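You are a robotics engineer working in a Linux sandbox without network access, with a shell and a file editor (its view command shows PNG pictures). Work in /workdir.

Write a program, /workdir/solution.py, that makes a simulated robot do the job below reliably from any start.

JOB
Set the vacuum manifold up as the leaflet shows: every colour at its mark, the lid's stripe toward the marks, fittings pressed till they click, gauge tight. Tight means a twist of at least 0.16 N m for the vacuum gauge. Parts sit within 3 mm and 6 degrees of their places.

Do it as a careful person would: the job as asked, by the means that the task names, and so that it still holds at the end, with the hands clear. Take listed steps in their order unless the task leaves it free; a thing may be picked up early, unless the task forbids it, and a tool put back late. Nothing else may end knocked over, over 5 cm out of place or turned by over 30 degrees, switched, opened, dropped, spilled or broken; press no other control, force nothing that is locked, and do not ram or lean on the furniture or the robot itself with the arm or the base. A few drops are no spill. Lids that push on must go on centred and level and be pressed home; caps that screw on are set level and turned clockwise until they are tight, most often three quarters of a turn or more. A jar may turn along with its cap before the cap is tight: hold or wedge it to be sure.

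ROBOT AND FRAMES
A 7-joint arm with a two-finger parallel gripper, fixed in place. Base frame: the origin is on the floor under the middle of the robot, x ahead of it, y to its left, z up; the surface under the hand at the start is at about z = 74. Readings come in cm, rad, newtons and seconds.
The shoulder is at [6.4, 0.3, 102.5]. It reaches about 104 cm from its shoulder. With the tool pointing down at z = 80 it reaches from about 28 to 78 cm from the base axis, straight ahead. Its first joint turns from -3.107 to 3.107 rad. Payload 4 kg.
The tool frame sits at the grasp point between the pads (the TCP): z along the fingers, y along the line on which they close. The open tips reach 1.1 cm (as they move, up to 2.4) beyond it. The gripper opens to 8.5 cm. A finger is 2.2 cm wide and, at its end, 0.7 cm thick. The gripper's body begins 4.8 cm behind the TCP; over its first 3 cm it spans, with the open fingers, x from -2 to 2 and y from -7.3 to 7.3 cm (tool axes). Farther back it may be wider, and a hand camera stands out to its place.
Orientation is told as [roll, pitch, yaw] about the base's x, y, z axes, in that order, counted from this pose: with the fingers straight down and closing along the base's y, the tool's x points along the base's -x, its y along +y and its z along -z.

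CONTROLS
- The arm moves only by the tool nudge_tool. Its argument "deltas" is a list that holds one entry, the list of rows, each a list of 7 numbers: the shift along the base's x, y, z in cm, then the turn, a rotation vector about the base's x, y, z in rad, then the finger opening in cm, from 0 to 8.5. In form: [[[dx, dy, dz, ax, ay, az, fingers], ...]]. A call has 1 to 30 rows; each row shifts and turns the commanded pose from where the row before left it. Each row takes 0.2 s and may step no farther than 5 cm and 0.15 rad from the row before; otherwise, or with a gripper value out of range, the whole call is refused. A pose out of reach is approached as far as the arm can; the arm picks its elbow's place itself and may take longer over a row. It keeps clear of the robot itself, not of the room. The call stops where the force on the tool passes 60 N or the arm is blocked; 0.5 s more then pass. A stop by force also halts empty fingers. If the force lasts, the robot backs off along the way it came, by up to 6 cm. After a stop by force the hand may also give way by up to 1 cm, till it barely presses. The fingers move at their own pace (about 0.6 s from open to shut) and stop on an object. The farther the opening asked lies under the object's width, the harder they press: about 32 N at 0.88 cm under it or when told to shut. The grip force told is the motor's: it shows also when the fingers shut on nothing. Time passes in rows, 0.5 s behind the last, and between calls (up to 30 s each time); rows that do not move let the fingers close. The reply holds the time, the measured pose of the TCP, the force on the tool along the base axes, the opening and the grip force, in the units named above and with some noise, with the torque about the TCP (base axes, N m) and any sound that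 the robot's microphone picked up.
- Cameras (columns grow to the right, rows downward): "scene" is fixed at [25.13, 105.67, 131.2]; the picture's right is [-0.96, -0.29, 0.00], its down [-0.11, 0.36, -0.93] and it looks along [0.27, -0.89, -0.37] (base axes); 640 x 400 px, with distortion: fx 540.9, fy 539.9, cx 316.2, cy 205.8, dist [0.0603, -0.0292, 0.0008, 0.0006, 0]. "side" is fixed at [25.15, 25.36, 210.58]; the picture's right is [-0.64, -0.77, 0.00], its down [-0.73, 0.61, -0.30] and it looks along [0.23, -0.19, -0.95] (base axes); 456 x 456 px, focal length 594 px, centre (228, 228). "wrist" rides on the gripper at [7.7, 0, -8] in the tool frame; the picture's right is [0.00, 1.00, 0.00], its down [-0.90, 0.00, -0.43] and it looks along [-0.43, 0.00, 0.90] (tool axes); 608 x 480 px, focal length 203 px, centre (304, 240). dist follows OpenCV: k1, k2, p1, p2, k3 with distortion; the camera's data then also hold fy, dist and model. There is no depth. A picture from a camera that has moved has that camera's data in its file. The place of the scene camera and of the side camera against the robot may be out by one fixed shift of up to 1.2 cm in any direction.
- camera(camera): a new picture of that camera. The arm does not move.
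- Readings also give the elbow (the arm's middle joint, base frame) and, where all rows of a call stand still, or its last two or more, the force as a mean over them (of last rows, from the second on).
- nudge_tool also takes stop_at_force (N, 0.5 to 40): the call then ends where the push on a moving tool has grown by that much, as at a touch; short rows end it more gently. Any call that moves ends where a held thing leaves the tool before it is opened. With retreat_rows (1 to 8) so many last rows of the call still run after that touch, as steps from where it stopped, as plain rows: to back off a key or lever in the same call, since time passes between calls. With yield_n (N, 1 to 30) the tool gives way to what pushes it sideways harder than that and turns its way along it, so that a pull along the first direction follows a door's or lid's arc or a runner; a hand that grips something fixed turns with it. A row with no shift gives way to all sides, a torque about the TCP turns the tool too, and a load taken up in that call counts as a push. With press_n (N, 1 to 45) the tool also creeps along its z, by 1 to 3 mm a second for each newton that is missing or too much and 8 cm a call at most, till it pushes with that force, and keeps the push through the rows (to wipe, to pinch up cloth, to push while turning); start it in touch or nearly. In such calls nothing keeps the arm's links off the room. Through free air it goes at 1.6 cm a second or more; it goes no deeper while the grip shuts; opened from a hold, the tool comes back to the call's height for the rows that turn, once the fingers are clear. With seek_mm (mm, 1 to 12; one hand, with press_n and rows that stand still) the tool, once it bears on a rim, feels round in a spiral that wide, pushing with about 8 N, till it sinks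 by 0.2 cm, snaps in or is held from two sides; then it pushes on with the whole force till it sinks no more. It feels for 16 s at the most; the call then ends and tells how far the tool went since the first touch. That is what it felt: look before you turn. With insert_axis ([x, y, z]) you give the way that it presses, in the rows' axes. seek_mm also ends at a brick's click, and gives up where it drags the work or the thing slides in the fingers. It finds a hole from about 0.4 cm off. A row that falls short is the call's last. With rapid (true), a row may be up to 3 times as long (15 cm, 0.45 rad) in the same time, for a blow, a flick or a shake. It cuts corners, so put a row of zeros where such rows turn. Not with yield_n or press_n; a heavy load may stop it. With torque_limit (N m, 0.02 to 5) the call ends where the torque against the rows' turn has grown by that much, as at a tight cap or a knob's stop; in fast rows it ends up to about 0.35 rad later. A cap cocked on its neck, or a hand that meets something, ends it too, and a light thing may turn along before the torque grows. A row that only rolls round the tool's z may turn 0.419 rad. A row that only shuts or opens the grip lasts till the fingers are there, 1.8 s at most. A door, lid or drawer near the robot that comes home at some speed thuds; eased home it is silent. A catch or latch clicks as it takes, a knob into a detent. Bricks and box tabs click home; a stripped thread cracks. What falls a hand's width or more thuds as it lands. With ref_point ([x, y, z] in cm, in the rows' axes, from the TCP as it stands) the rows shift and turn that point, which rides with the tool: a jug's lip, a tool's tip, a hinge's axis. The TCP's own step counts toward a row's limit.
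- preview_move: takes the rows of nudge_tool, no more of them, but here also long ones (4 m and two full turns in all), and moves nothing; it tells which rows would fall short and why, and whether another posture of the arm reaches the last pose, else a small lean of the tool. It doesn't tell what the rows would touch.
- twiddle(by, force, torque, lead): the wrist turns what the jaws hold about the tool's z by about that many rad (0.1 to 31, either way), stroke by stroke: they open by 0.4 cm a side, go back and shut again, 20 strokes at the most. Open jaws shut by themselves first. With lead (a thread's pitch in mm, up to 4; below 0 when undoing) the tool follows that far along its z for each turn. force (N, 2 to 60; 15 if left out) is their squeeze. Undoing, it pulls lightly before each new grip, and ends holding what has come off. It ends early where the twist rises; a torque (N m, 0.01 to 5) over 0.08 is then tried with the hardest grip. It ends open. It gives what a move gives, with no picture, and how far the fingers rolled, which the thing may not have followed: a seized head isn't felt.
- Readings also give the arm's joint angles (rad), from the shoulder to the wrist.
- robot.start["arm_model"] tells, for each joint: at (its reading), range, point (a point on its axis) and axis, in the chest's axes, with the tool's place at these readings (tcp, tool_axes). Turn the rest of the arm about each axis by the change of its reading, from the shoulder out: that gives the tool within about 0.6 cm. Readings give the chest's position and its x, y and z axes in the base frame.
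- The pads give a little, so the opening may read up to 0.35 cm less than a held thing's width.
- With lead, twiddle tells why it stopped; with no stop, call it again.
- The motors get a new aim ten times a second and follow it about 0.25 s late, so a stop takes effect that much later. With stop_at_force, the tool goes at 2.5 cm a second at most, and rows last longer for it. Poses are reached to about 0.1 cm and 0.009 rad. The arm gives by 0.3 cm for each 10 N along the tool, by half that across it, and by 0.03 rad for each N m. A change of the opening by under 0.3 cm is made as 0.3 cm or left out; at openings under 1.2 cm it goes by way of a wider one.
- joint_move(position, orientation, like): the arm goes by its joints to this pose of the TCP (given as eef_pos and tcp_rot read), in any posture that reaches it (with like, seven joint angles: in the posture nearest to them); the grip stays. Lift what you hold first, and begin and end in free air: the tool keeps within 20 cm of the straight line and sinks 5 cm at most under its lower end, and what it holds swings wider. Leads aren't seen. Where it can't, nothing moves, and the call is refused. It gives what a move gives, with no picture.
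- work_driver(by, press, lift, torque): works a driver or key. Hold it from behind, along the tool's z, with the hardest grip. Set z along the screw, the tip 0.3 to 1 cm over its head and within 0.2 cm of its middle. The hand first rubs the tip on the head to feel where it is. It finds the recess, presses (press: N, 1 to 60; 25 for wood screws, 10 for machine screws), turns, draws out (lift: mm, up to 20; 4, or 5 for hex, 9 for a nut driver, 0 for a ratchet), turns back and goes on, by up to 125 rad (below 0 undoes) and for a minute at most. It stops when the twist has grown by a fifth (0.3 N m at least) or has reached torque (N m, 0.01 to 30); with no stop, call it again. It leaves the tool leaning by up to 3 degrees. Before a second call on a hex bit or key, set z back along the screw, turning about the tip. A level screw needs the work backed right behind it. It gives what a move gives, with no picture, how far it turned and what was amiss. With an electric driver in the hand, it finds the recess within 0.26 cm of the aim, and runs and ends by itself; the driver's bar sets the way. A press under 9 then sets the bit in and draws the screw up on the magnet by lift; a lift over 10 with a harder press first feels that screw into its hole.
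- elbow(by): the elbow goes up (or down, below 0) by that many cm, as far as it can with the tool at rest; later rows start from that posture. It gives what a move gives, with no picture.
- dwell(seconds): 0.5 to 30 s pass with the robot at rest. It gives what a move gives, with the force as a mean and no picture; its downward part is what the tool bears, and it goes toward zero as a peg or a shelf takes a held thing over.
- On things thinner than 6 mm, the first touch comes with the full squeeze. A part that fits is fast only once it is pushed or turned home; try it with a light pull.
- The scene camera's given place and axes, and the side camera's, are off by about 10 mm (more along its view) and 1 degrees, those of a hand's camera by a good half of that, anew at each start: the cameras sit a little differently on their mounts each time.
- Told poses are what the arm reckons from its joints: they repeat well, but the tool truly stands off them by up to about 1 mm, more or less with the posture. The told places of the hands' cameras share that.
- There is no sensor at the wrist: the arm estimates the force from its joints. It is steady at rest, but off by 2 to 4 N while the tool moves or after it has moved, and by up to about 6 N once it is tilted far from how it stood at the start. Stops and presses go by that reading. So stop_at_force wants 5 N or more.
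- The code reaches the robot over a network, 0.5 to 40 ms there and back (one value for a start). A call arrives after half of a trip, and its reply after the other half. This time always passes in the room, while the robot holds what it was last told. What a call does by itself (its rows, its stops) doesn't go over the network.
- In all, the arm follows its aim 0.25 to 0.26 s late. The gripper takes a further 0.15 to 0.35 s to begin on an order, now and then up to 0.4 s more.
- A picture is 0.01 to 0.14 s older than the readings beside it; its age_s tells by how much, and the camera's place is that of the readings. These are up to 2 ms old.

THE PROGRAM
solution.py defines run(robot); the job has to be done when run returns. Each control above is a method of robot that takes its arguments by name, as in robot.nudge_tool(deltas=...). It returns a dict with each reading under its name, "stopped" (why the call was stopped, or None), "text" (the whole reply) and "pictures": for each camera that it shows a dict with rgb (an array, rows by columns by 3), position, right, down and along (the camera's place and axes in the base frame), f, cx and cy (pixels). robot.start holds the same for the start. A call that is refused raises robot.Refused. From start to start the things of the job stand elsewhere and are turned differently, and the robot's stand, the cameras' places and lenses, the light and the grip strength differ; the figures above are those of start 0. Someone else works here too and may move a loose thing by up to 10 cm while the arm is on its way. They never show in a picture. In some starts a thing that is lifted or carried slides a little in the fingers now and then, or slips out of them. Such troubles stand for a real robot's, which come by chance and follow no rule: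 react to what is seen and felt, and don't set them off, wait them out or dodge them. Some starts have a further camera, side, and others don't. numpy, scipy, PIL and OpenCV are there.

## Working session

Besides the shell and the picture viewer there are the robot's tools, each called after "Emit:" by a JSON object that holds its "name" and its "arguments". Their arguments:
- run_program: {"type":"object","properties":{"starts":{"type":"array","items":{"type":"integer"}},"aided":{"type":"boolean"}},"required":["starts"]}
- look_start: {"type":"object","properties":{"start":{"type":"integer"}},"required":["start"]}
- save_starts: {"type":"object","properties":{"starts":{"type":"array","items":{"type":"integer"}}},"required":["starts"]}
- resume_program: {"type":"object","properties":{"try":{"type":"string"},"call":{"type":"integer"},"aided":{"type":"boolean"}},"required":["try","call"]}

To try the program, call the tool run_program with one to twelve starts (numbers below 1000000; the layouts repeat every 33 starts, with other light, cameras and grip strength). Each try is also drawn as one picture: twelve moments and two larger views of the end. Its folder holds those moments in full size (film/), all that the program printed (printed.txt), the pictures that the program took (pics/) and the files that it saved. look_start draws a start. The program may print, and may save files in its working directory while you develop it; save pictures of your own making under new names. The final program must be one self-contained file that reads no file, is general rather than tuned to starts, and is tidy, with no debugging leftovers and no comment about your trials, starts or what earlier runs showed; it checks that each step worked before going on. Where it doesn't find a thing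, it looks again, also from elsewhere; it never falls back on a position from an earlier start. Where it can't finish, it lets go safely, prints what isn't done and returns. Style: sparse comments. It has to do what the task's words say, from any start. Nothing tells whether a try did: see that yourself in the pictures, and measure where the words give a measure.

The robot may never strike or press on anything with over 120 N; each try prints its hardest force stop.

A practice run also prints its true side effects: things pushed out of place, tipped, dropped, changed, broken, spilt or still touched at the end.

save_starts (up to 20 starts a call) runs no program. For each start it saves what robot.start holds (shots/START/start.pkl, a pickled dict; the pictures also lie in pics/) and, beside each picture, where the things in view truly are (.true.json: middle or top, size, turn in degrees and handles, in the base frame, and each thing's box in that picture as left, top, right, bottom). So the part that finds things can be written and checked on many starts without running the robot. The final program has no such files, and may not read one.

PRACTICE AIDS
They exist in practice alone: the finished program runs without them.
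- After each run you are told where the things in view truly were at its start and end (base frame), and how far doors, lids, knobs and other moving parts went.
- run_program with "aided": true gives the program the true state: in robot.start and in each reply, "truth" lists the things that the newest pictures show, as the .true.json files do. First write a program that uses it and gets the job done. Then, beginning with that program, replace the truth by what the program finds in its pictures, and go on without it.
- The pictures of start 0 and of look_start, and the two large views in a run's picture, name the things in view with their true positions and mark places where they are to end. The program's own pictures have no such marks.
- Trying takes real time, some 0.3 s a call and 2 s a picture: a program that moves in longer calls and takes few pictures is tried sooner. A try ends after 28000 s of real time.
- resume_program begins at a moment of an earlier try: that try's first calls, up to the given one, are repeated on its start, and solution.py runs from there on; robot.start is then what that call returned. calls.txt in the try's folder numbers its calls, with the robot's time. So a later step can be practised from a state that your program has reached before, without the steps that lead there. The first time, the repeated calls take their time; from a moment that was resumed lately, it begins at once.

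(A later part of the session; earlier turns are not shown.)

```bash
cd /workdir; wc -l src/*; cat src/a_head.py src/b_const.py src/c_vision.py
```

```text
    88 src/a_head.py
   110 src/b_const.py
   272 src/c_vision.py
   380 src/d_models.py
   196 src/e_arm.py
   436 src/f_find.py
   446 src/g_job.py
   544 src/h_steps.py
     9 src/z_main.py
  2481 total
"""Sets up the vacuum manifold: gauge, rack, tubes, lid, stopcocks and plug, filter columns."""
import re
from collections import Counter
from contextlib import suppress
from copy import copy
from functools import lru_cache, reduce
from itertools import combinations, islice, product

import cv2
import numpy as np
from scipy.optimize import least_squares
from scipy.spatial import ConvexHull
from scipy.spatial.transform import Rotation

PI = np.pi
X, Y, Z = np.eye(3)
DOWN = np.diag([-1.0, 1.0, -1.0])
deg = np.radians


def unit(v):
    v = np.asarray(v, float)
    return v / np.linalg.norm(v)


def turn(w):
    return cv2.Rodrigues(np.asarray(w, float))[0]


def rotvec(R):
    return Rotation.from_matrix(R).as_rotvec()


def wrap(a):
    return (a + PI) % (2 * PI) - PI


def heading(v):
    return np.arctan2(v[1], v[0])


def level(angle):
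    return np.array([np.cos(angle), np.sin(angle), 0.0])


def between(a, b):
    return np.arccos(np.clip(unit(a) @ unit(b), -1, 1))


def align(a, b):
    """The shortest rotation that takes direction a to direction b."""
    c = np.cross(a, b)
    n = np.linalg.norm(c)
    return turn(c / n * between(a, b)) if n > 1e-9 else np.eye(3)


class Pose:
    def __init__(self, p=(0, 0, 0), R=np.eye(3)):
        self.p, self.R = np.array(p, float), np.array(R, float)

    def __call__(self, points):
        return np.asarray(points, float) @ self.R.T + self.p

    def __mul__(self, other):
        return Pose(self(other.p), self.R @ other.R)

    def __add__(self, shift):
        return Pose(self.p + shift, self.R)

    def inv(self):
        return Pose(-self.p @ self.R, self.R.T)

    def moved(self, twist):
        """Shifted by twist[:3] and turned about its origin by twist[3:], both in the outer axes."""
        return Pose(self.p + twist[:3], turn(twist[3:]) @ self.R)

    def twist_to(self, other):
        return np.r_[other.p - self.p, rotvec(other.R @ self.R.T)]

    @property
    def yaw(self):
        return heading(self.R[:, 0])


def flat(p, yaw=0.0):
    return Pose(p, turn(Z * yaw))


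# ---------------------------------------------------------------- the hand (tool frame, cm)

TABLE = 74.0
GIVE = 0.2  # floors count as this much lower, so that a finger may come nearer to them than to other things


def ring(radius, z, x=0.0, y=0.0, n=20):
    a = np.arange(n) * 2 * PI / n
    radius *= 1 + (PI / n) ** 2 / 3
    return np.c_[x + radius * np.cos(a), y + radius * np.sin(a), np.full(n, z)]


def corners(lo, hi):
    return np.unique([[x, y, z] for x in (lo[0], hi[0]) for y in (lo[1], hi[1]) for z in (lo[2], hi[2])], axis=0)


def lattice(*axes):
    return np.stack(np.meshgrid(*axes, indexing="ij"), -1)


def finger_tip(opening):
    return np.sqrt(5.749 ** 2 - (opening / 2 - 0.57) ** 2) - 3.3


def finger_solids(opening):
    """Convex pieces that cover the fingers and the palm."""
    w, tip = opening / 2, finger_tip(opening)
    half = [corners((-1.1, w, tip - 3.75), (1.1, w + 0.7, tip)),
            corners((-0.75, w + 0.7, tip - 3.75), (0.75, w + 1.33, tip - 0.55)),
            np.r_[corners((-1.4, w + 0.2, tip - 4.9), (1.4, w + 1.6, tip - 3.6)), corners((-1.4, w + 2.0, tip - 5.7), (1.4, w + 3.1, tip - 4.5))],
            np.r_[corners((-1.95, w + 0.1, tip - 5.0), (1.95, w + 1.4, tip - 3.85)), corners((-1.95, 0.7, -8.3), (1.95, 1.9, -7.2))],
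            np.r_[corners((-1.2, w + 1.9, tip - 5.7), (1.2, w + 3.2, tip - 4.5)), corners((-1.2, 3.0, -9.0), (1.2, w / 2 + 5.2, -7.0))]]
    palm = np.r_[corners((-1.9, -1.9, -4.8), (1.9, 1.9, -4.8)), corners((-3.2, -4.0, -9), (3.2, 4.0, -7.8))]
    return half + [solid * (1, -1, 1) for solid in half] + [palm]


WRIST_SOLIDS = [np.r_[ring(4.0, -8.5, n=12), ring(4.6, -15, n=12), ring(4.6, -35, n=12)],
                corners((6.0, -2.2, -11.5), (10.2, 2.2, -7.0)), corners((3, -1.5, -13), (9, 1.5, -10)),
                corners((3, -4.8, -17.5), (8.3, 4.8, -13.7)), corners((-5.7, -2, -14.2), (-3, 2, -10.8))]


def skin(solid, spacing):
    """Points spread over the surface of a convex solid."""
    points = []
    for a, b, c in solid[ConvexHull(solid).simplices]:
        n = int(max(np.linalg.norm(b - a), np.linalg.norm(c - a), np.linalg.norm(c - b)) / spacing * 2) + 1
        i, j = np.nonzero(np.add.outer(np.arange(n + 1), np.arange(n + 1)) <= n)
        points.append(a + np.outer(i / n, b - a) + np.outer(j / n, c - a))
    points = np.concatenate([solid] + points)
    return np.r_[solid, points[np.unique(np.round(points / spacing), axis=0, return_index=True)[1]]]


@lru_cache(None)
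def hand_points(opening):
    """Points on the finger ends, and points on the rest of the hand."""
    solids = finger_solids(opening)
    ends = [solids[k] for k in (0, 1, 5, 6)]
    rest = [solids[k] for k in (2, 3, 4, 7, 8, 9, 10)] + WRIST_SOLIDS
    return np.concatenate([skin(s, 0.4) for s in ends]), np.concatenate([skin(s, 1.0 if s[:, 2].min() > -12 else 1.8) for s in rest])


class Box:
    def __init__(self, pose, lo, hi):
        self.pose, self.half = pose * Pose(np.add(lo, hi) / 2), np.abs(np.subtract(hi, lo)) / 2
        reach = np.abs(self.pose.R) @ self.half
        self.lo, self.hi = self.pose.p - reach, self.pose.p + reach

    def outside(self, local):
        return np.abs(local) - self.half

    def distance(self, points):
        d = self.outside((points - self.pose.p) @ self.pose.R)
        return np.sqrt(np.maximum(d, 0) ** 2 @ np.ones(d.shape[-1])) + np.minimum(reduce(np.maximum, d.T).T, 0)

    def hides(self, points, eye):
        o = (eye - self.pose.p) @ self.pose.R
        d = (points - eye) @ self.pose.R + 1e-9
        a, b = (-self.half - o) / d, (self.half - o) / d
        near, far = reduce(np.maximum, np.minimum(a, b).T).T, reduce(np.minimum, np.maximum(a, b).T).T
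        return (near < far) & (near < 0.985) & (far > 0)


class Rod(Box):
    def __init__(self, pose, z0, z1, radius):
        super().__init__(pose, (-radius, -radius, z0), (radius, radius, z1))

    def outside(self, local):
        return np.stack([np.hypot(local[..., 0], local[..., 1]), np.abs(local[..., 2])], -1) - self.half[1:]


class Obstacles:
    def __init__(self, solids, floor=TABLE - GIVE):
        self.solids, self.floor = solids, floor
        self.lo, self.hi = (np.reshape([getattr(s, end) for s in solids], (-1, 3)) for end in ("lo", "hi"))

    def gap(self, points, cap=1.5):
        """How far the points keep from the table and the solids, up to the cap."""
        gap = min(cap, points[:, 2].min() - self.floor)
        for k in np.nonzero(((self.lo < points.max(0) + cap) & (self.hi > points.min(0) - cap)).all(1))[0]:
            near = points[points[:, 2] < self.hi[k, 2] + cap]
            near = near[((near > self.lo[k] - cap) & (near < self.hi[k] + cap)).all(1)]
            if len(near):
                gap = min(gap, self.solids[k].distance(near).min())
        return gap

    def hand_gap(self, pose, opening, cap=1.5):
        ends, rest = hand_points(round(opening, 1))
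        return min(self.gap(pose(ends), cap), self.gap(pose(rest), cap + 0.25) - 0.25)


# ---------------------------------------------------------------- pictures and model fitting

TABLE_RGB = np.array([0.62, 0.68, 0.66], np.float32)
HUES = {"red": (5, 13), "orange": (24, 11), "brass": (40, 16), "yellow": (51, 15), "green": (128, 24), "blue": (217, 17), "purple": (282, 30)}
MOUNT = Pose((7.7, 0, -8), Rotation.from_matrix([[0, -0.9029, -0.4299], [1, 0, 0], [0, -0.4299, 0.9029]]).as_matrix())


def ramp(x, lo, hi):
    return np.clip((x - lo) / (hi - lo), 0, 1)


class Lens:
    """What is learnt about the wrist camera: where it sits on the tool, how its told place differs from the arm's, and the table's colour."""

    def __init__(self):
        self.mount, self.table, self.gain, self.offsets = MOUNT, None, 1.0, []

    def learn_colour(self, view, raw):
        x, y = np.meshgrid(np.arange(45.0, 85), np.arange(-50.0, 60))
        uv, depth = view.project(np.c_[x.ravel(), y.ravel(), np.full(x.size, TABLE)])
        c = look_up(raw, uv[(depth > 0) & view.open_at(uv)])
        c = c[c.mean(1) > 0.4 * np.percentile(c.mean(1), 90)]
        c = c[c[:, 2] / c[:, 0] > np.median(c[:, 2] / c[:, 0])]
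        chroma = c / c[:, 1:2]
        centre = np.median(chroma, 0)
        for _ in range(5):
            centre = np.median(chroma[np.abs(chroma - centre).max(1) < 0.04], 0)
        self.table = centre.astype(np.float32)

    def balance(self, raw):
        rgb = raw * (TABLE_RGB / TABLE_RGB[1] / self.table)
        c = cv2.resize(rgb, None, fx=0.25, fy=0.25, interpolation=cv2.INTER_AREA).reshape(-1, 3)
        c = c[c[:, 1] > 0.3]
        table = np.abs(c / c[:, 1:2] - TABLE_RGB / TABLE_RGB[1]).max(1) < 0.03
        if table.sum() > 300:
            self.gain = float(TABLE_RGB[1] / np.median(c[table, 1]))
        return rgb * self.gain


def look_up(image, uv):
    grid = np.asarray(uv, np.float32).reshape(-1, 2)
    n = len(grid)
    grid = grid[None] if 0 < n < 30000 else np.concatenate([grid, np.zeros((1024 - n % 1024, 2), np.float32)]).reshape(-1, 1024, 2)
    out = cv2.remap(image, grid, None, cv2.INTER_LINEAR, borderMode=cv2.BORDER_REPLICATE)
    return out.reshape(-1, *image.shape[2:])[:n].reshape(np.shape(uv)[:-1] + image.shape[2:])


class View:
    def __init__(self, picture, opening, lens):
        told = Pose(picture["position"], Rotation.from_matrix(np.c_[picture["right"], picture["down"], picture["along"]]).as_matrix())
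        self.tool, self.lens, self.opening = told * MOUNT.inv(), lens, opening
        self.f, self.centre = picture["f"], np.array([picture["cx"], picture["cy"]]) - 0.5
        self.rgb, self.maps, self.placed = np.asarray(picture["rgb"], np.float32) / 255, {}, (None, None, None)
        self.draw_gripper()
        if lens.table is None:
            lens.learn_colour(self, self.rgb)
        self.rgb = cv2.GaussianBlur(lens.balance(self.rgb), (0, 0), 0.6)

    @property
    def eye(self):
        if self.placed[:2] != (self.tool, self.lens.mount):
            self.placed = self.tool, self.lens.mount, self.tool * self.lens.mount
        return self.placed[2]

    def project(self, points, eye=None):
        eye = eye or self.eye
        q = (np.asarray(points, float) - eye.p) @ eye.R
        return q[..., :2] / np.maximum(q[..., 2:], 0.2) * self.f + self.centre, q[..., 2]

    def rays(self, uv):
        uv = np.asarray(uv, float)
        return np.concatenate([(uv - self.centre) / self.f, np.ones(uv.shape[:-1] + (1,))], -1) @ self.eye.R.T

    def on_plane(self, uv, z):
        ray, o = self.rays(uv), self.eye.p
        return o + ray * (z - o[2]) / np.minimum(ray[..., 2:], -0.02)

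    def draw_gripper(self):
        mask = np.ones(self.rgb.shape[:2], np.uint8)
        for solid in finger_solids(self.opening):
            uv = self.project(self.tool(solid))[0]
            cv2.fillConvexPoly(mask, cv2.convexHull(np.clip(uv, -3000, 3000).astype(np.int32)), 0)
        mask = cv2.erode(mask, np.ones((5, 5), np.uint8))
        mask[:3], mask[-3:], mask[:, :3], mask[:, -3:] = 0, 0, 0, 0
        self.free = mask

    def open_at(self, uv):
        return look_up(self.free, uv) > 0

    def sees(self, points, blockers=()):
        uv, depth = self.project(points)
        ok = (depth > 1) & self.open_at(uv)
        for box in blockers:
            ok &= ~box.hides(points, self.eye.p)
        return ok

    def match(self, kind, uv):
        return look_up(self.share(kind), uv) * np.float32(1 / 255)

    def share(self, kind):
        """How well each pixel matches a kind of surface, from 0 to 255."""
        if kind not in self.maps:
            h, s, v = cv2.split(cv2.cvtColor(self.rgb, cv2.COLOR_RGB2HSV))
            if kind in HUES:
                hue, width = HUES[kind]
                off = np.abs((h - hue + 180) % 360 - 180)
                floor = {"yellow": 0.33, "orange": 0.33, "brass": 0.42, "purple": 0.12}.get(kind, 0.24)
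                m = ramp(off, width + 5, width - 3) * ramp(s, floor, floor + 0.2) * ramp(v, 0.08, 0.16)
            elif kind == "pale":
                warm = ramp((self.rgb[..., 0] - self.rgb[..., 2]) / (v + 0.05), -0.01, 0.05)
                m = np.maximum(warm * ramp(v, 0.46, 0.6), ramp(v, 0.73, 0.79)) * ramp(s, 0.42, 0.3)
            elif kind == "table":
                off = self.rgb / (self.rgb[..., 1:2] + 0.01) - TABLE_RGB / TABLE_RGB[1]
                m = ramp(np.abs(off).max(2), 0.11, 0.06) * ramp(off[..., 0] - off[..., 2], 0.13, 0.08) * ramp(v, 0.3, 0.4) * ramp(v, 0.86, 0.8)
            elif kind == "grey":
                m = ramp(v, 0.24, 0.3) * ramp(v, 0.6, 0.53) * ramp(s, 0.18, 0.12) * (1 - self.share("table") / 255)
            elif kind == "dark":
                v = v / np.maximum(cv2.blur(v, (81, 81)) / 0.62, 1)
                m = ramp(v, 0.34, 0.22) * ramp(s * v, 0.14, 0.08)
            else:
                m = np.ones_like(v)
            self.maps[kind] = (m * 255).astype(np.uint8)
        return self.maps[kind]


class Shape:
    """A convex piece of a model: a solid, or a patch on one that shows from the side its normal points to."""

    def __init__(self, points, kind, normal=None, on=None, weight=1.0):
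        self.points, self.kind, self.normal, self.on, self.weight = np.array(points, float), kind, normal, on, weight
        self.centre = self.points.mean(0)


def drum(kind, z0, z1, r0, r1=None, x=0.0, **more):
    return Shape(np.r_[ring(r0, z0, x), ring(r1 or r0, z1, x)], kind, **more)


def outline(model, pose, view, spacing=2.0, blockers=()):
    """Points on the visible edges of a model, with their picture normals and the shape each belongs to."""
    eye = view.eye
    local = pose.inv()(eye.p)
    drawn = []
    for k, shape in enumerate(model):
        if shape.normal is not None and unit(local - shape.centre) @ shape.normal < 0.12:
            continue
        uv, depth = view.project(pose(shape.points), eye)
        if depth.min() < 1:
            continue
        order = cv2.convexHull(uv.astype(np.float32), returnPoints=False).ravel()
        if len(order) < 3:
            continue
        a = uv[order]
        side = np.roll(a, -1, 0) - a
        length = np.linalg.norm(side, axis=1) + 1e-9
        normal = np.c_[side[:, 1], -side[:, 0]] / length[:, None]
        base = shape if shape.on is None else model[shape.on]
        far = np.linalg.norm(base.centre - local) - (shape.on is not None) * 1e-3 * (k + 1)
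        drawn.append((far, k, order, a, normal, length, depth[order]))
    out = []
    for far, k, order, a, normal, length, depth in drawn:
        shape = model[k]
        if shape.weight == 0:
            continue
        ends = np.cumsum(length)
        n = int(np.clip(ends[-1] / spacing, 8, 140))
        s = (np.arange(n) + 0.5) * ends[-1] / n
        i = np.searchsorted(ends, s)
        j = (i + 1) % len(a)
        t = 1 - (ends[i] - s) / length[i]
        uv = a[i] + (a[j] - a[i]) * t[:, None]
        t = (t * depth[i] / (t * depth[i] + (1 - t) * depth[j]))[:, None]
        points = shape.points[order[i]] * (1 - t) + shape.points[order[j]] * t
        keep = np.ones(n, bool)
        for far2, k2, _, a2, normal2, _, _ in drawn:
            if k2 != k and (far2 < far or model[k2].kind == shape.kind):
                if model[k2].on == k or shape.on == k2:
                    continue
                reach = ((uv + 0.5 * normal[i]) @ normal2.T - (a2 * normal2).sum(1)).max(1)
                keep &= reach > (1.0 if far2 < far else 0.0)
        out.append((points[keep], uv[keep], normal[i][keep], np.full(keep.sum(), k)))
    if not out:
        return np.zeros((0, 3)), np.zeros((0, 2)), np.zeros((0, 2)), np.zeros(0, int)
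    out = [np.concatenate(column) for column in zip(*out)]
    keep = view.sees(pose(out[0]), blockers)
    return tuple(column[keep] for column in out)


def find_edges(model, view, uv, normal, owner, reach):
    """For each outline point, the offset along its normal to the best edge, and that edge's strength."""
    steps = np.arange(-reach - 2, reach + 2.01, 0.5)
    line = uv[:, None] + steps[None, :, None] * normal[:, None]
    rgb = look_up(view.rgb, line)
    slope = rgb[:, 2:] - rgb[:, :-2]
    size = np.linalg.norm(slope, axis=2) / (0.25 + (rgb[:, 2:] + rgb[:, :-2]).mean(2) / 2)
    size = size[:, 3:-3]
    rise = (rgb[:, 8:] - rgb[:, :-8]).mean(2)
    match = np.ones_like(size)
    kinds = np.array([shape.kind for shape in model])[owner]
    for kind in set(kinds):
        rows = kinds == kind
        if kind in ("darker", "lighter"):
            match[rows] = rise[rows] * (1 if kind == "darker" else -1) > 0
        elif kind != "any":
            share = view.match(kind, line[rows])
            inner, outer = share[:, :-8], share[:, 8:]
            match[rows] = inner * (1 - outer * (1.0 if kind in HUES else 0.6))
            if kind == "dark":
                match[rows] *= rise[rows] > 0
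            elif kind == "pale":
                match[rows] = 0.35 + 0.65 * match[rows]
    steps = steps[4:-4]
    peak = np.zeros(size.shape, bool)
    peak[:, 1:-1] = (size[:, 1:-1] >= size[:, :-2]) & (size[:, 1:-1] > size[:, 2:])
    strength = np.tanh(size / 0.12) * match * peak
    best = np.argmax((strength + 0.1 * size * (strength > 0.2)) * np.exp(-0.5 * (steps / reach) ** 2), 1).clip(1, len(steps) - 2)
    rows = np.arange(len(uv))
    a, b, c = size[rows, best - 1], size[rows, best], size[rows, best + 1]
    return steps[best] + 0.5 * np.clip(0.5 * (a - c) / np.minimum(a - 2 * b + c, -1e-6), -1, 1), strength[rows, best]


class Fit:
    """A model's pose, the share of its outline that lies on picture edges, and how much outline was seen."""

    def __init__(self, pose, score, count, x=np.zeros(7)):
        self.pose, self.score, self.edges, self.count, self.x = pose, score, score, count, x


def fit(model, place, sigma, views, reaches=(4, 3, 2, 1.5), blockers=(), spacing=2.0, play=1e-3, swell=1e-3):
    """Fits the parameters x of place(x) -> Pose, each held near 0 by its sigma, to the edges in the views.
    Each picture may be shifted by about `play` pixels, as the cameras' places are not exact, and blur may widen outlines by about `swell`."""
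    n, sigma = len(sigma), np.r_[sigma, np.full(2 * len(views), play), swell]
    x = np.zeros(len(sigma))
    weights = np.array([shape.weight for shape in model])
    for reach in reaches:
        pose = place(x[:n])
        shifted = [place(x[:n] + d * 1e-4) for d in np.eye(n)]
        J, offset, strength, weight = [], [], [], []
        for k, view in enumerate(views):
            points, uv, normal, owner = outline(model, pose, view, spacing, blockers)
            if not len(uv):
                continue
            own = slice(n + 2 * k, n + 2 * k + 2)
            o, s = find_edges(model, view, uv + x[own] + x[-1] * normal, normal, owner, reach)
            base = view.project(pose(points))[0]
            rows = np.zeros((len(uv), len(x)))
            rows[:, -1] = 1
            rows[:, :n], rows[:, own] = np.stack([((view.project(q(points))[0] - base) * normal).sum(1) * 1e4 for q in shifted], 1), normal
            J.append(rows), offset.append(o), strength.append(s), weight.append(weights[owner])
        if not J:
            return Fit(pose, 0.0, 0)
        J, offset, strength, weight = (np.concatenate(c) for c in (J, offset, strength, weight))
        step = np.zeros(len(x))
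        for scale in (reach, reach / 2, reach / 3):
            w = weight * strength / (1 + ((offset - J @ step) / scale) ** 2) ** 2 * 0.5
            H = J.T @ (J * w[:, None]) + np.diag(sigma ** -2)
            step = np.linalg.solve(H, J.T @ (w * offset) - x / sigma ** 2)
        x = x + step
    near = np.exp(-0.5 * ((offset - J @ step) / 0.8) ** 2)
    return Fit(place(x[:n]), float((weight * strength * near).sum() / weight.sum()), len(offset), x)


def fit_flat(model, pose, views, shift=1.0, rise=0.01, spin=0.1, **more):
    return fit(model, pose.moved, [shift, shift, rise, 1e-4, 1e-4, spin], views, **more)


def fit_free(model, pose, views, pivot, shift=0.6, tilt=0.3, spin=0.3, **more):
    """Fits all six freedoms, in the model's own axes and about its point `pivot`."""
    before, after = pose * Pose(pivot), Pose(-np.asarray(pivot, float))
    return fit(model, lambda x: before * Pose(x[:3], turn(x[3:])) * after, [shift] * 3 + [tilt, tilt, spin], views, **more)
```

```bash
cd /workdir; cat src/h_steps.py | head -480
```

```text
class Job(Hand):
    """The leaflet's steps."""

    def sight(self, seat, view):
        """Refines the place of a seat from a picture taken just over it. Tells whether it is still about there."""
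        scene, there, seat.seen = self.scene, True, Pose()
        chain = [t for t in (scene.parts_tray, scene.tank, scene.rack, scene.lid) if seat.parent.rides_on(t)]
        for thing in chain:
            riders = [t for t in scene.things if t.keys and t.rides_on(thing)] * (thing is scene.lid)
            model = thing.dressed(riders) if thing is scene.lid else thing.model
            blockers = scene.blockers(thing, self.held, scene.tank, *riders) + self.load()
            result = fit_flat(model, thing.pose, [view], shift=0.12, rise=0.09, spin=0.01, reaches=(6, 4, 2.5, 1.5), blockers=blockers)
            if result.count > 40 and result.score < 1.3 * thing.sure:
                wider = fit_flat(model, thing.pose, [view], shift=0.6, spin=0.04, reaches=(16, 10, 6, 4, 2.5, 1.5), blockers=blockers)
                result = wider if wider.score > 1.3 * result.score else result
            log("  sight", thing.name, "%.2f %d" % (result.score, result.count), result.x[[0, 1, 2, 5]] * (1, 1, 1, 57.3) if result.count else 0)  #DBG
            if result.count > 40:
                there = result.score > thing.sure
                found = result.pose + -result.x[2] * Z
                if there and np.hypot(*result.x[:2]) > 0.3:
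                    scene.place(thing, found)
                elif there and thing is chain[-1]:
                    seat.seen = seat.parent.pose.inv() * found * thing.pose.inv() * seat.parent.pose
        return there

    def hover(self, seat, gap):
        """Sets the held thing upright just over its seat, by pictures of both."""
        arm = self.arm
        for _ in range(3):
            view = self.look()
            self.check_hold(view)
            if not self.sight(seat, view):
                self.rise(arm.aim.p[2] + 3)
                self.check_tank()
                self.carry(seat.target())
                view = self.look()
                if not self.sight(seat, view):
                    raise Setback("its place is not to be seen")
            now = arm.pose * self.hold
            if len(seat.yaws) < 3:
                want = min(seat.target().poses, key=lambda pose: abs(wrap(pose.yaw - now.yaw)))
            else:
                want = Pose(seat.pose.p, align(now.R[:, 2], Z) @ now.R)
            want += (seat.depth + gap) * Z
            error = now.twist_to(want)
            log("  hover error", error)  #DBG
            self.move(arm.exact(want * self.hold.inv()), step=0.5, swing=0.05, stop_at_force=12)
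            if np.linalg.norm(error[:2]) < 0.2 and np.linalg.norm(error[3:]) < 0.04:
                break
        self.move(arm.exact(want * self.hold.inv()), step=0.5)

    def offset(self, seat):
        """The held thing's distance beside its seat, and its height over it."""
        off = (self.arm.pose * self.hold).p - seat.pose.p
        return np.hypot(*off[:2]), off[2]

    def where(self, seat):  #DBG
        now = self.arm.pose * self.hold  #DBG
        return "%s tilt %s F %s" % ((now.p - seat.pose.p) @ seat.pose.R, (now.R[:2, 2] * 57.3).round(1), self.arm.force)  #DBG

    def push(self, force, rows=2, **options):
        """Presses straight down, giving way to the side load that the last press built up."""
        arm = self.arm
        aside = 0.015 * (arm.force - self.idle) * (1, 1, 0) * (arm.force[2] - self.idle[2] > 6)
        if arm.send([arm.aim + aside] * rows, press_n=float(force), insert_axis=[0, 0, -1], **options):
            arm.aim = arm.pose + -(arm.force - self.idle) * (0.015, 0.015, 0.06)
        log("  push", force, options, {k: v for k, v in arm.reply.items() if k not in KNOWN})  #DBG

    def tap(self, seat, goal):
        """Brings the held thing's tip down at a point till it touches. Tells where it came to rest, counted from the seat."""
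        arm = self.arm
        now = arm.pose * self.hold
        if np.linalg.norm((goal - now.p)[:2]) > 0.03:
            raised = arm.pose + max(0.4, LUER + 0.4 - self.offset(seat)[1]) * Z
            over = raised + (goal - now.p) * (1, 1, 0)
            self.move(arm.exact(raised), arm.exact(over), step=0.4)
            self.move(arm.exact(over))
        arm.move(arm.aim + -(self.offset(seat)[1] + 0.45) * Z, step=0.12, stop_at_force=5)
        log("  tap", self.where(seat), bool(arm.stopped))  #DBG
        return (arm.pose * self.hold).p - seat.pose.p

    def probe(self, seat):
        """Taps round the expected place of a narrow hole till the held thing's tip drops in, and not off the rim's outer edge. Tells whether it has."""
        spots = lattice(*[np.arange(-0.88, 0.89, 0.04)] * 2, [0])[:, :, 0]
        sight = unit((self.arm.pose(self.lens.mount.p) - seat.pose.p) * (1, 1, 0))
        expected = (4 + (spots @ sight / 0.14) ** 2 + (spots @ np.cross(Z, sight) / 0.09) ** 2) ** -3

        def likeliest(chance):
            return spots[np.unravel_index(cv2.GaussianBlur(chance, (0, 0), 1.5).argmax(), chance.shape)]

        touches, goal, testing = [], (self.arm.pose * self.hold).p, False
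        for _ in range(22):
            touches.append(self.tap(seat, goal))
            rim, chance = max(LUER - 0.1, *(touch[2] for touch in touches)), expected
            for touch in touches:
                distance, sunk = np.linalg.norm((spots - touch)[..., :2], axis=2), touch[2] < rim - 0.42
                inside, outside = ramp(distance, 0.15, 0.06), ramp(distance, 0.58, 0.78)
                chance = chance * (0.02 + (inside + outside if sunk else 1 - inside - outside))
            odds = sunk * (touch[2] > -0.33) * (chance * inside).sum() / (chance * outside).sum()
            if odds > 30:
                return True
            testing = odds > 1 and not testing
            goal = seat.pose.p + (touch + 0.3 * unit((touch - likeliest(chance * outside)) * (1, 1, 0)) if testing else likeliest(chance))
        return False

    def lower(self, seat, attempt):
        """Lowers the held thing into a wide opening, and feels for it if it bears on the rim. Tells whether it is in."""
        arm, deep = self.arm, seat.depth > 2
        arm.move(arm.aim + -(0.45 + min(seat.depth + 0.05, 1.6)) * Z, step=0.2 if deep else 0.15, stop_at_force=6)
        log("  lowered", self.where(seat), bool(arm.stopped))  #DBG
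        if self.offset(seat)[1] > seat.depth - 0.35 or deep and arm.stopped:
            self.push(6, seek_mm=(2 if self.held.keys else 3) + 0.5 * attempt)
            log("  sought", self.where(seat))  #DBG
        aside, height = self.offset(seat)
        if height > max(seat.depth - 0.35, 0.2) or aside > (0.9 if seat.parent is self.scene.parts_tray else 0.45):
            return False
        if deep and height > 0.3:
            arm.move(arm.aim + -(height - 0.4) * Z, step=0.4, stop_at_force=8)
            arm.move(arm.aim + -(self.offset(seat)[1] + 0.3) * Z, step=0.15, stop_at_force=6)
            log("  down", self.where(seat), bool(arm.stopped))  #DBG
        return self.offset(seat)[1] < max(0.6, seat.spare + 0.1)

    def insert(self, seat, pressing):
        """Works the held thing into its seat, and if asked presses it till it clicks."""
        arm, narrow = self.arm, seat.depth == LUER
        for attempt in range(3 if narrow else 4):
            self.hover(seat, 0.45)
            self.idle = arm.force
            log("  over", self.where(seat))  #DBG
            if (self.probe(seat) if narrow else self.lower(seat, attempt)) and (not pressing or self.press(seat, PRESSES[:2 + attempt])):
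                return
            self.move(arm.aim + (seat.depth + 0.8 - self.offset(seat)[1]) * Z, step=0.4, stop_at_force=20)
        raise Setback("it does not go in")

    def bring(self, thing, views, seat):
        """Sets a thing into a seat, if there is a grip for that. A plug or column held from above is pressed home at once."""
        scene = self.scene
        choice = self.choose(thing, thing.grips(), seat.target())
        if not choice:
            return False
        self.take(thing, views, *choice)
        if thing is scene.lid:
            self.check_tank()
        self.carry(seat.target())
        self.insert(seat, seat.depth == LUER and thing not in scene.stopcocks and (self.hold.R[2, 2] < -0.95 or self.grip.by_rim))
        if thing is scene.lid:
            self.press(seat, (12,))
        fast = seat.depth == LUER and self.arm.clicked and thing not in scene.stopcocks
        self.let_go()
        if fast:
            self.settle(thing)
        return True

    def holes(self, thing, shunned=None):
        """Free holes of the tray in which a column can stand: the narrow ones first, and of these the roomiest."""
        tray = self.scene.parts_tray
        loose = self.scene.obstacles(thing, tray)
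        seats = [Seat(tray, (x, y, 1.4), top - 1.4, spare=1.3) for x, _, top in BARS[1:] for y in BAR_HOLES if tray.pose]
        loose.floor, space = -99, {}
        for seat in seats:
            space[seat] = loose.gap(seat.pose(np.outer(np.arange(seat.depth, 8), Z)), 5)
            if shunned:
                space[seat] *= min(1, np.linalg.norm(seat.pose.p - shunned.centre) / 16) ** 2
        return sorted((s for s in seats if space[s] > 1.6), key=lambda s: (s.point[0], 0.02 * np.linalg.norm(s.pose.p[:2]) - space[s]))[:5]

    def goals(self, thing):
        """Where a thing goes next: a lying column is first stood up in the tray, to be taken from above."""
        return self.holes(thing) if thing in self.scene.columns and not thing.upright else [thing.seat]

    def bare_spots(self, thing):
        """Points of the table that are well in reach, those with most room for a thing first."""
        scene = self.scene
        solids, size = scene.solids(thing), max(thing.length / 2, 2) if thing.keys else 10
        spots = scene.ground.bare[(scene.ground.bare[:, :2] % 2 == 0).all(1)]
        spots = spots[np.abs(np.linalg.norm(spots[:, :2], axis=1) - 52) < 16]
        space = np.min([solid.distance(spots + 0.5 * Z) for solid in solids] + [scene.ground.margin(spots) - 1], 0).clip(max=size + 5)
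        return spots[np.argsort(-space + 0.03 * np.linalg.norm(spots - thing.centre, axis=1))]

    def rests(self, thing):
        """Poses in which a thing can lie on a bare part of the table."""
        others, poses = Obstacles(self.scene.solids(thing), 0), []
        for spot in self.bare_spots(thing)[:1 if thing.keys else 12]:
            for yaw in deg(np.arange(0, 360, 15)):
                if thing.keys:
                    side = heading(thing.pose.R[2]) if not thing.upright else 0
                    pose = Pose(spot + (thing.radius + 0.1) * Z, turn(Z * yaw) @ turn(-Y * PI / 2) @ turn(-Z * side)) * Pose(-np.array(thing.pivot))
                else:
                    pose = flat(spot, yaw)
                points = pose(thing.hull())
                if others.gap(points) > 1.2 and self.scene.ground.margin(points).min() > 1:
                    poses.append(pose)
        return poses

    def shift(self, thing, views):
        """Lays a thing where it can be taken well, if there is a grip for that."""
        before, poses = thing.pose, []
        for pose in self.rests(thing) if self.takes(thing, thing.spare_grips()) else ():
            thing.pose = pose
            goals = [seat.target() for seat in self.goals(thing)[:1] if seat.ready]
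            for grip, _ in self.takes(thing, sorted(thing.grips(), key=lambda g: g.cost)[:24])[:4]:
                if reachable(pose * grip.pose) and all(self.puts(thing, grip.pose, grip.width, goal) for goal in goals):
                    poses.append(pose)
                    break
        thing.pose = before
        choice = self.choose(thing, thing.spare_grips(), Target(poses))
        if not choice:
            return False
        self.take(thing, views, *choice)
        self.set_down(self.carry(Target(poses)))
        return True

    def fish(self, thing):
        """Looks for a stopcock that has sunk into a wide hole of the tray; pulls it out by the rim of its head and lets it go on the table."""
        arm, tray = self.arm, self.scene.parts_tray
        views = [self.look_down(tray.pose((x, y, 4)), 16, 8) for x, y in ((9, -4), (12, 4))]

        def head(pose):
            return fit_flat(thing.head, pose, views, shift=0.2, rise=0.05, spin=1e-4, blockers=self.scene.blockers(tray, thing), play=0.3)

        best = max((head(tray.pose * Pose((x, y, 1.4))) for x, _, _ in BARS[1:] for y in BAR_HOLES), key=merit)
        log("  sunk %.2f" % merit(best), best.pose.p)  #DBG
        if merit(best) < 0.4:
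            return
        try:
            thing.pose = best.pose
            target = Target([flat(self.bare_spots(thing)[0], yaw) for yaw in deg(np.arange(0, 360, 30))])
            grips = [Grip(3.35 * Z, -Z, level(a), thing.width, 0.2, 0, rough=True) for a in deg(np.arange(0, 360, 15))]
            for grip in grips:
                grip.pose = thing.pose.inv() * eased(thing.pose * grip.pose)
            grip, opening, way = self.choose(thing, grips, target) or (None, None, None)
            if not grip:
                raise Setback("no grip")
            self.set_fingers(opening)
            self.move(*way)
            views += [self.look()] * 2
            thing.pose = head(thing.pose).pose
            self.failed.append(thing.pose * grip.pose)
            self.move(arm.exact(thing.pose * grip.pose + 0.3 * Z), step=0.6)
            arm.move(arm.exact(thing.pose * grip.pose + -1.1 * Z), step=0.1, stop_at_force=5)
            log("  on bar", arm.pose.p - (thing.pose * grip.pose).p, arm.force, arm.stopped)  #DBG
            self.shut(thing, grip)
            self.lift()
            self.set_down(self.carry(target))
        except Setback:
            thing.pose = thing.pose if self.holding() else None
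            raise

    def set_down(self, end):
        arm = self.arm
        self.check_grip()
        self.idle = arm.force
        if arm.move(arm.exact(end + 1 * Z), step=0.5, stop_at_force=7):
            arm.move(arm.exact(end + -0.1 * Z), step=0.2, stop_at_force=6)
        if arm.pose.p[2] > end.p[2] + 0.6:
            self.push(6, seek_mm=3)
            arm.move(Pose(np.r_[arm.pose.p[:2], end.p[2]], arm.aim.R), step=0.3, stop_at_force=6)
        self.let_go()

    def reach_from_above(self, thing, views):
        """Sets the open fingers round a seated thing along its axis; at a stopcock, with the camera over the wing."""
        facing = thing.pose.yaw if thing in self.scene.stopcocks else heading(thing.centre - SHOULDER)
        thing.pose, grips = thing.plumb(thing.pose), thing.top_grips()
        for grip in grips:
            grip.pose = thing.pose.inv() * eased(thing.pose * grip.pose)
            grip.cost += 10 * abs(wrap((thing.pose * grip.pose).yaw - facing))
        for grip, opening in self.takes(thing, grips):
            tool = thing.pose * grip.pose
            for way, _ in plans(self.arm.q, self.arm.aim, tool + 3.5 * Z, self.clearance(opening), [tool]):
                self.reach(thing, views, grip, opening, way)
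                return grip
        raise Setback("no grip from above")

    def tighten(self):
        """Screws the held gauge in. Tells whether it has become tight."""
        arm = self.arm
        for _ in range(6):
            arm.read(self.robot.twiddle(by=12.0, force=15, torque=0.22, lead=1.0))
            log("  twiddle", arm.pose.p, arm.stopped, arm.reply["fingers rolled"])  #DBG
            if "torque asked" in arm.reply["text"]:
                return True
        return False

    def press(self, seat, forces=PRESSES):
        """Presses the held thing ever harder till it clicks, then eases off. Tells whether it clicked."""
        start = self.offset(seat)[1]
        for force in forces:
            if not self.arm.clicked and self.offset(seat)[1] > start - 0.7:
                self.push(force, 7)
                log("  pressed", force, self.where(seat))  #DBG
        self.push(max(self.idle[2], 0) + 3, 8)
        log("  eased", self.where(seat))  #DBG
        return self.arm.clicked

    def wing_error(self, pose):
        """The turn that would make a stopcock's wing point toward the marks."""
        return wrap(self.scene.tank.pose.yaw - PI / 2 - pose.yaw)

    def rolls(self, *angles):
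        """Tool poses for turning the hand about its axis by one angle after another, if the wrist can do that."""
        totals = np.cumsum((0,) + angles)
        poses = [self.arm.aim * flat((0, 0, 0), -a) for a, b in zip(totals, totals[1:]) for a in np.linspace(a, b, 4)[1:]]
        return poses if track(self.arm.q, poses) is not None else None

    def see_wing(self, thing):
        """Takes a stopcock's pose from a picture of it between the open fingers, and sets these evenly round its head. Tells how far the wing is from the camera's side."""
        arm, floor = self.arm, thing.seat.pose.p[2]
        result = match_wing(thing, self.look(), np.r_[thing.pose.p[:2], floor + 0.08])
        log("  wing %.1f (was %.1f) score %.2f 0" % (np.degrees(result.pose.yaw), np.degrees(thing.pose.yaw), result.score), result.pose.p - arm.pose.p)  #DBG
        if result.score < 0.6:
            raise Setback("it is not between the fingers")
        thing.pose = result.pose
        shift = np.r_[thing.pose.p[:2], floor + thing.lows[0] + 0.15] - arm.pose(Z * finger_tip(thing.width))
        self.move(arm.exact(arm.pose + np.clip(shift, -0.3, 0.3)), step=0.3)
        return wrap(thing.pose.yaw - arm.pose.yaw)

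    def turn_wing(self, thing, grip):
        """Grips the stopcock between the open fingers by two facets of its head, and turns its wing toward the marks."""
        arm = self.arm
        for _ in range(3):
            aside = self.see_wing(thing)
            if abs(aside) < 0.6:
                break
            self.move(*next(filter(None, (self.rolls(aside - a * np.sign(aside)) for a in (0, FACET, 2 * PI))), [arm.aim]))
        else:
            raise Setback("its wing is not to be seen")
        yaw, error = thing.pose.yaw, self.wing_error(thing.pose)
        first = next((aside + k * FACET for k in sorted(range(-8, 9), key=abs) if self.rolls(aside + k * FACET, error + 0.05 * np.sign(error))), 0)
        self.move(*self.rolls(first))
        if abs(first) > 0.15 and abs(self.see_wing(thing)) > abs(aside):
            thing.pose = flat(thing.pose.p, yaw)
        self.move(*self.rolls((wrap(thing.pose.yaw - arm.pose.yaw) + FACET / 2) % FACET - FACET / 2) or [arm.aim])
        self.shut(thing, grip)
        for _ in range(3):
            error = self.wing_error(arm.pose * self.hold)
            log("  turn %.1f" % np.degrees(error), "rel %.1f" % np.degrees(wrap(thing.pose.yaw - arm.pose.yaw)))  #DBG
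            if abs(error) < 0.012:
                return
            self.move(*self.rolls(error) or [arm.aim])
        if abs(self.wing_error(arm.pose * self.hold)) > 0.04:
            raise Setback("its wing cannot be turned")

    def fasten(self, thing, views):
        """Takes a seated thing from above, and screws it tight or turns it right and presses it home."""
        grip = self.reach_from_above(thing, views)
        if thing in self.scene.stopcocks:
            self.turn_wing(thing, grip)
        else:
            self.shut(thing, grip)
        self.idle = self.arm.force
        fast = self.tighten() if thing is self.scene.gauge else self.press(thing.seat)
        self.let_go()
        if not fast:
            raise Setback("it does not go home")
        self.settle(thing)

    def settle(self, thing):
        """Notes that a thing is in its place for good."""
        thing.seat.seen = Pose()
        if thing is self.scene.rack and np.cos(thing.pose.yaw - self.scene.tank.pose.yaw) < 0:
            thing.pose = thing.pose * flat((0, 0, 0), PI)
        if thing is self.scene.lid:
            thing.pose = thing.seat.pose
        if thing.seat.depth == LUER:
            thing.pose = flat(thing.seat.pose.p - 0.05 * Z, thing.pose.yaw)
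        thing.done = True

    def advance(self, thing):
        """Looks at a thing and does what it needs next."""
        scene, seat = self.scene, thing.seat
        if thing in scene.stopcocks and not thing.pose and scene.parts_tray.pose:
            self.fish(thing)
        views = self.find(thing)
        log("  at", thing.pose.p, thing.pose.R[:, 2], "yaw %.1f" % np.degrees(thing.pose.yaw), "merit %.2f" % thing.merit, "seat", seat.pose.p)  #DBG
        if not seat.holds(thing, thing.pose):
            if not (any(self.bring(thing, views, goal) for goal in self.goals(thing)) or self.shift(thing, views) or self.make_room(thing)):
                raise Setback("no grip")
        elif thing.keys and thing not in scene.tubes:
            self.fasten(thing, views)
        else:
            self.settle(thing)

    def hindrances(self, thing):
        """The fewest loose things that stand in the way of taking a thing."""
        loose = [t for t in self.scene.things if t.keys and t.pose and not t.done and t is not thing]
        alone = {t: Obstacles(t.solids(t.pose), -99) for t in loose if np.linalg.norm(t.centre - thing.centre) < 18}
        options = []
        for grip, _ in self.takes(thing, thing.spare_grips(), loose):
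            tools = [thing.pose * grip.pose + h * Z for h in (0, 1.5, 3.5)]
            if reachable(tools[0]):
                options.append([t for t in alone if min(alone[t].hand_gap(tool, min(grip.width + 0.4, OPEN), 0.3) for tool in tools) < 0.25])
        options.sort(key=len)
        return list(dict.fromkeys(t for option in options for t in option))

    def slide(self, thing, way, wanted):
        """How far a thing has to slide one way, with what lies before it, till a wanted one can be gripped; and the poses of them all then."""
        scene = self.scene
        lying, fixed = scene.lying, scene.obstacles(*scene.lying)
        poses = {t: t.pose for t in lying}
        moving, allowed = [thing], {t: min(0, fixed.gap(t.body + 0.2 * Z)) - 0.25 for t in lying}
        try:
            for distance in np.arange(1.0, 18):
                for t in moving:
                    t.pose += way
                    if fixed.gap(t.body + 0.2 * Z) < allowed[t] or scene.ground.margin(t.body).min() < 3:
                        return None
                    moving += [u for u in lying if u not in moving and Obstacles(t.solids(t.pose), -99).gap(u.body) < 0.5]
                for t in set(moving) & set(wanted):
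                    others = scene.obstacles(t)
                    if any(others.hand_gap(t.pose * g.pose + 0.4 * Z, g.width + 1) > 0.4 and reachable(t.pose * g.pose) for g in wanted[t]):
                        return distance + 0.7, {t: t.pose for t in moving}
        finally:
            for t in lying:
                t.pose = poses[t]

    def strokes(self, thing, way, distance):
        """Straight strokes of the fingertips that push a thing one way, each with its cost."""
        scene, middle = self.scene, thing.body.mean(0)
        fixed, everything, alone = scene.obstacles(*scene.lying), scene.obstacles(), Obstacles(thing.solids(thing.pose), -99)
        floors = [floor for floor in (TABLE, TABLE + TRAY_TOP) if floor < middle[2]]
        for spin, aside, floor in product(range(4), (0, -0.45, 0.45, -0.9, 0.9), floors):
            point = middle + aside * np.cross(Z, way)
            for R in leanings(max(point - 3 * way, point + distance * way, key=np.linalg.norm), heading(way) + spin * PI / 2):
                tool = Pose(point - finger_tip(FORK) * R[:, 2], R)
                tool += (floor + 0.2 - tool(hand_points(FORK)[0])[:, 2].min()) * Z
                back = next((s for s in np.arange(0, 7, 0.3) if alone.hand_gap(tool + -s * way, FORK) > 0.5), 0)
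                start, end = tool + -back * way, tool + (distance + 0.6 - back) * way
                if back > 1 and reachable(start) and reachable(end):
                    gaps = [everything.hand_gap(start + h * Z, FORK, 0.5) for h in (0, 1.5, 3.5)] + [fixed.hand_gap(pose, FORK, 0.5) for pose in sample([start, end], 1.0)]
                    if min(gaps) > 0.18:
                        yield 0.2 * distance + abs(aside) + 2 * between(R[:, 2], -Z) + 0.3 * (spin % 2) + 3 * max(0, 0.38 - min(gaps)) + floor - TABLE, start, end

    def shoves(self, things):
        """The pushes that free one of the things, the best first."""
        wanted = {t: sorted(rough_grips(t), key=lambda g: g.cost + (g.width > 4))[:60] for t in things if t in self.scene.lying}
        options = []
        for thing, angle in product(wanted, np.arange(16) * PI / 8 + (self.scene.parts_tray.pose or Pose()).yaw):
            distance, after = self.slide(thing, level(angle), wanted) or (0, None)
            if after:
                options += [(cost + 0.5 * len(after), start, end, after) for cost, start, end in self.strokes(thing, level(angle), distance)]
        return [option[1:] for option in sorted(options, key=lambda o: o[0]) if not self.shunned(option[1])]

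    def shove(self, things):
        """Pushes things along with the fingertips to where one of them can be gripped."""
        arm = self.arm
        for start, end, after in self.shoves(things)[:30]:
            for way, _ in plans(arm.q, arm.aim, start + 3.5 * Z, self.clearance(FORK), [start, end, end + 3.5 * Z]):
                log("  shove", [t.name for t in after], start.p, end.p - start.p)  #DBG
                self.failed.append(start)
                self.set_fingers(FORK)
                self.move(*way)
                self.move(arm.exact(start + 1.2 * Z), step=1.2)
                self.move(arm.exact(start), step=0.3, stop_at_force=8)
                arm.move(arm.exact(end), step=0.5, stop_at_force=10)
                log("  shoved", arm.pose.p - end.p, arm.force, arm.stopped)  #DBG
                self.move(arm.aim + 0.4 * unit(start.p - end.p), step=0.4)
                self.move(arm.aim + 4 * Z, step=1.5)
                for thing, pose in after.items():
                    thing.pose = pose + (arm.pose.p - end.p) * (1, 1, 0)
                return True
        return False

    def make_room(self, thing):
        """Moves a loose thing out of the way of another, or else pushes them to where there is room."""
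        queue = self.hindrances(thing)
        log("  hindered by", [t.name for t in queue])  #DBG
        for other in queue:
            standing = other in self.scene.columns and other.upright
            if standing or self.takes(other, other.spare_grips()):
                views = self.find(other)
                if any(self.bring(other, views, hole) for hole in self.holes(other, thing)) if standing else self.shift(other, views):
                    return True
            queue += [t for t in self.hindrances(other) if t not in queue and t is not thing]
        return self.shove([thing] + queue)

    def easiest(self, things):
        known = sorted((t for t in things if t.pose), key=lambda t: (not t.seat.holds(t, t.pose), not t.upright))
        tests = (lambda t: t.upright or self.takes(t, t.grips()), lambda t: self.takes(t, t.spare_grips()))
        return next((t for test in tests for t in known if test(t)), (known + things)[0])
```

```bash
cd /workdir; cat src/h_steps.py | tail -n +481; cat src/z_main.py dev/z_dbg.py dev/z_run.py
```

```text
    def work(self, things):
        """Installs the things of one step, the easiest first. Tells whether all are in."""
        trouble = Counter()
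        while True:
            todo = [t for t in things if not t.done and t.seat.ready and trouble[t] < TRIES]
            if not todo:
                return all(t.done for t in things)
            least = min(trouble[t] for t in todo)
            thing = self.easiest([t for t in todo if trouble[t] < least + 1])
            trouble[thing] += 0.2
            try:
                log(thing.name, "trouble %.1f" % trouble[thing])  #DBG
                self.advance(thing)
                mark(self, thing.name + " True") if thing.done else 0  #DBG
            except self.troubles as setback:
                log("  SETBACK", setback if isinstance(setback, Setback) else traceback.format_exc())  #DBG
                trouble[thing] += 2 if not thing.pose else 1
                self.recover()

    def put_back(self):
        """Returns the held thing to where it was taken, or else sets it down where it is."""
        arm = self.arm
        try:
            home = self.held.pose * self.hold.inv()
            if np.linalg.norm((home.p - arm.pose.p)[:2]) > 1:
                self.rise(arm.aim.p[2] + 3)
                home = self.carry(Target([self.held.pose], self.lifted))
            self.set_down(home)
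        except Setback:
            if self.holding():
                lowest = (arm.pose * self.hold)(self.held.hull())[:, 2].min()
                arm.move(arm.pose + (TABLE - lowest) * Z, step=0.4, stop_at_force=6)
                self.let_go()

    def recover(self):
        """Frees the hand after a setback."""
        arm = self.arm
        if self.holding():
            with suppress(*self.troubles):
                self.put_back()
        if self.held:
            self.held.pose = self.held.last = None
        self.held, self.hold = None, None
        arm.stay(1, grip=max(arm.grip, arm.opening + 0.6))
        with suppress(*self.troubles):
            self.rise(min(arm.pose.p[2] + 7, 100))

    def begin(self):
        """Finds the things. Tells whether that worked."""
        for strict in (True, True, False, False):
            try:
                self.survey(strict)
                return True
            except self.troubles:
                log("  SETBACK", traceback.format_exc())  #DBG
                self.recover()
        return False

    def end(self):
        with suppress(*self.troubles):
            self.rest()
        left = [thing.name for step in self.scene.steps for thing in step if not thing.done]
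        print("Not done: " + ", ".join(left) if left else "The manifold is set up.")


def run(robot):
    job = Job(robot)
    if job.begin():
        for things in job.scene.steps:
            if not job.work(things):
                break
    job.end()
import pickle, time, os, traceback
np.set_printoptions(precision=2, suppress=True, linewidth=250)
_T0 = time.time(); _S = dict(calls=0, clock=0, views=[])
def log(*a):
    with open("log.txt", "a") as f: print("%4d %5.0f" % (_S["calls"], _S["clock"]), *[np.array(x).round(2) if isinstance(x, tuple) else x for x in a], file=f)
class Spy:
    def __init__(s, robot): s.r = robot; s.start = robot.start; s.Refused = robot.Refused
    def __getattr__(s, name):
        def call(**kw):
            _S["calls"] += 1; r = getattr(s.r, name)(**kw); _S["clock"] = r.get("clock", _S["clock"])
            if name == "camera": _S["truth"] = r.get("truth")
            with open("replies.txt", "a") as f: print(_S["calls"], name, {k: v for k, v in kw.items() if k != "deltas"}, len(kw.get("deltas", [[]])[0]), r["text"].replace("\n", " | "), file=f)
            return r
        return call
def state(job):
    P = lambda p: None if p is None else (p.p, p.R)
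    g = job.scene.ground
    return dict(calls=_S["calls"], truth=_S.get("truth"), mount=P(job.lens.mount), table=job.lens.table, things={t.name: (P(t.pose), t.merit, t.done) for t in job.scene.things},
                held=job.held and job.held.name, hold=P(job.hold), opening=job.arm.opening, q=job.arm.q, aim=P(job.arm.aim), rounds=job.rounds,
                offset=np.median(job.lens.offsets, 0))
def restore(job, d, ground=None):
    P = lambda p: None if p is None else Pose(*p)
    job.lens.mount, job.lens.table, job.rounds = P(d["mount"]), d["table"], d["rounds"]
    for t in job.scene.things:
        p, t.merit, t.done = d["things"][t.name]; t.pose = P(p)
    if ground: job.scene.ground = Ground.__new__(Ground); job.scene.ground.__dict__ = ground
    job.arm.aim = P(d["aim"]); job.arm.grip = min(d["opening"], 8.5)
_look = Hand.look
def look(self):
    v = _look(self); _S["views"].append(state(self)); pickle.dump(_S["views"], open("views.pkl", "wb")); log("  look", len(_S["views"]) - 1); return v
Hand.look = look
def mark(job, name):
    if not job.lens.offsets: return
    pickle.dump((state(job), job.scene.ground.__dict__), open("state_%d.pkl" % _S["calls"], "wb")); log("MARK", name, "real %.0f" % (time.time() - _T0))
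def begin(robot, resume=None):
    job = Job(Spy(robot))
    if resume:
        d, g = pickle.load(open(resume, "rb")); restore(job, d, g); _S["calls"] = d["calls"]
    return job

KNOWN={'clock','eef_pos','tcp_rot','force','torque','opening','gripper_force','joint angles','elbow',"joints allow a turn about the tool's z of",'chest position','chest axes','text','pictures','mean force','truth'}
def run(robot):
    job = begin(robot, RESUME)
    try:
        if not RESUME:
            job.begin(); mark(job, "survey")
            log("missing", [t.name for t in job.scene.things if not t.pose])
        for k, things in enumerate(job.scene.steps):
            if str(k + 1) in str(UPTO) and not job.work(things):
                for t in things:
                    if not t.done: mark(job, t.name + " False")
                if k in (1, 3): break
        job.end(); mark(job, "end")
    except Exception:
        log(traceback.format_exc()); print(traceback.format_exc()[-150:])
```

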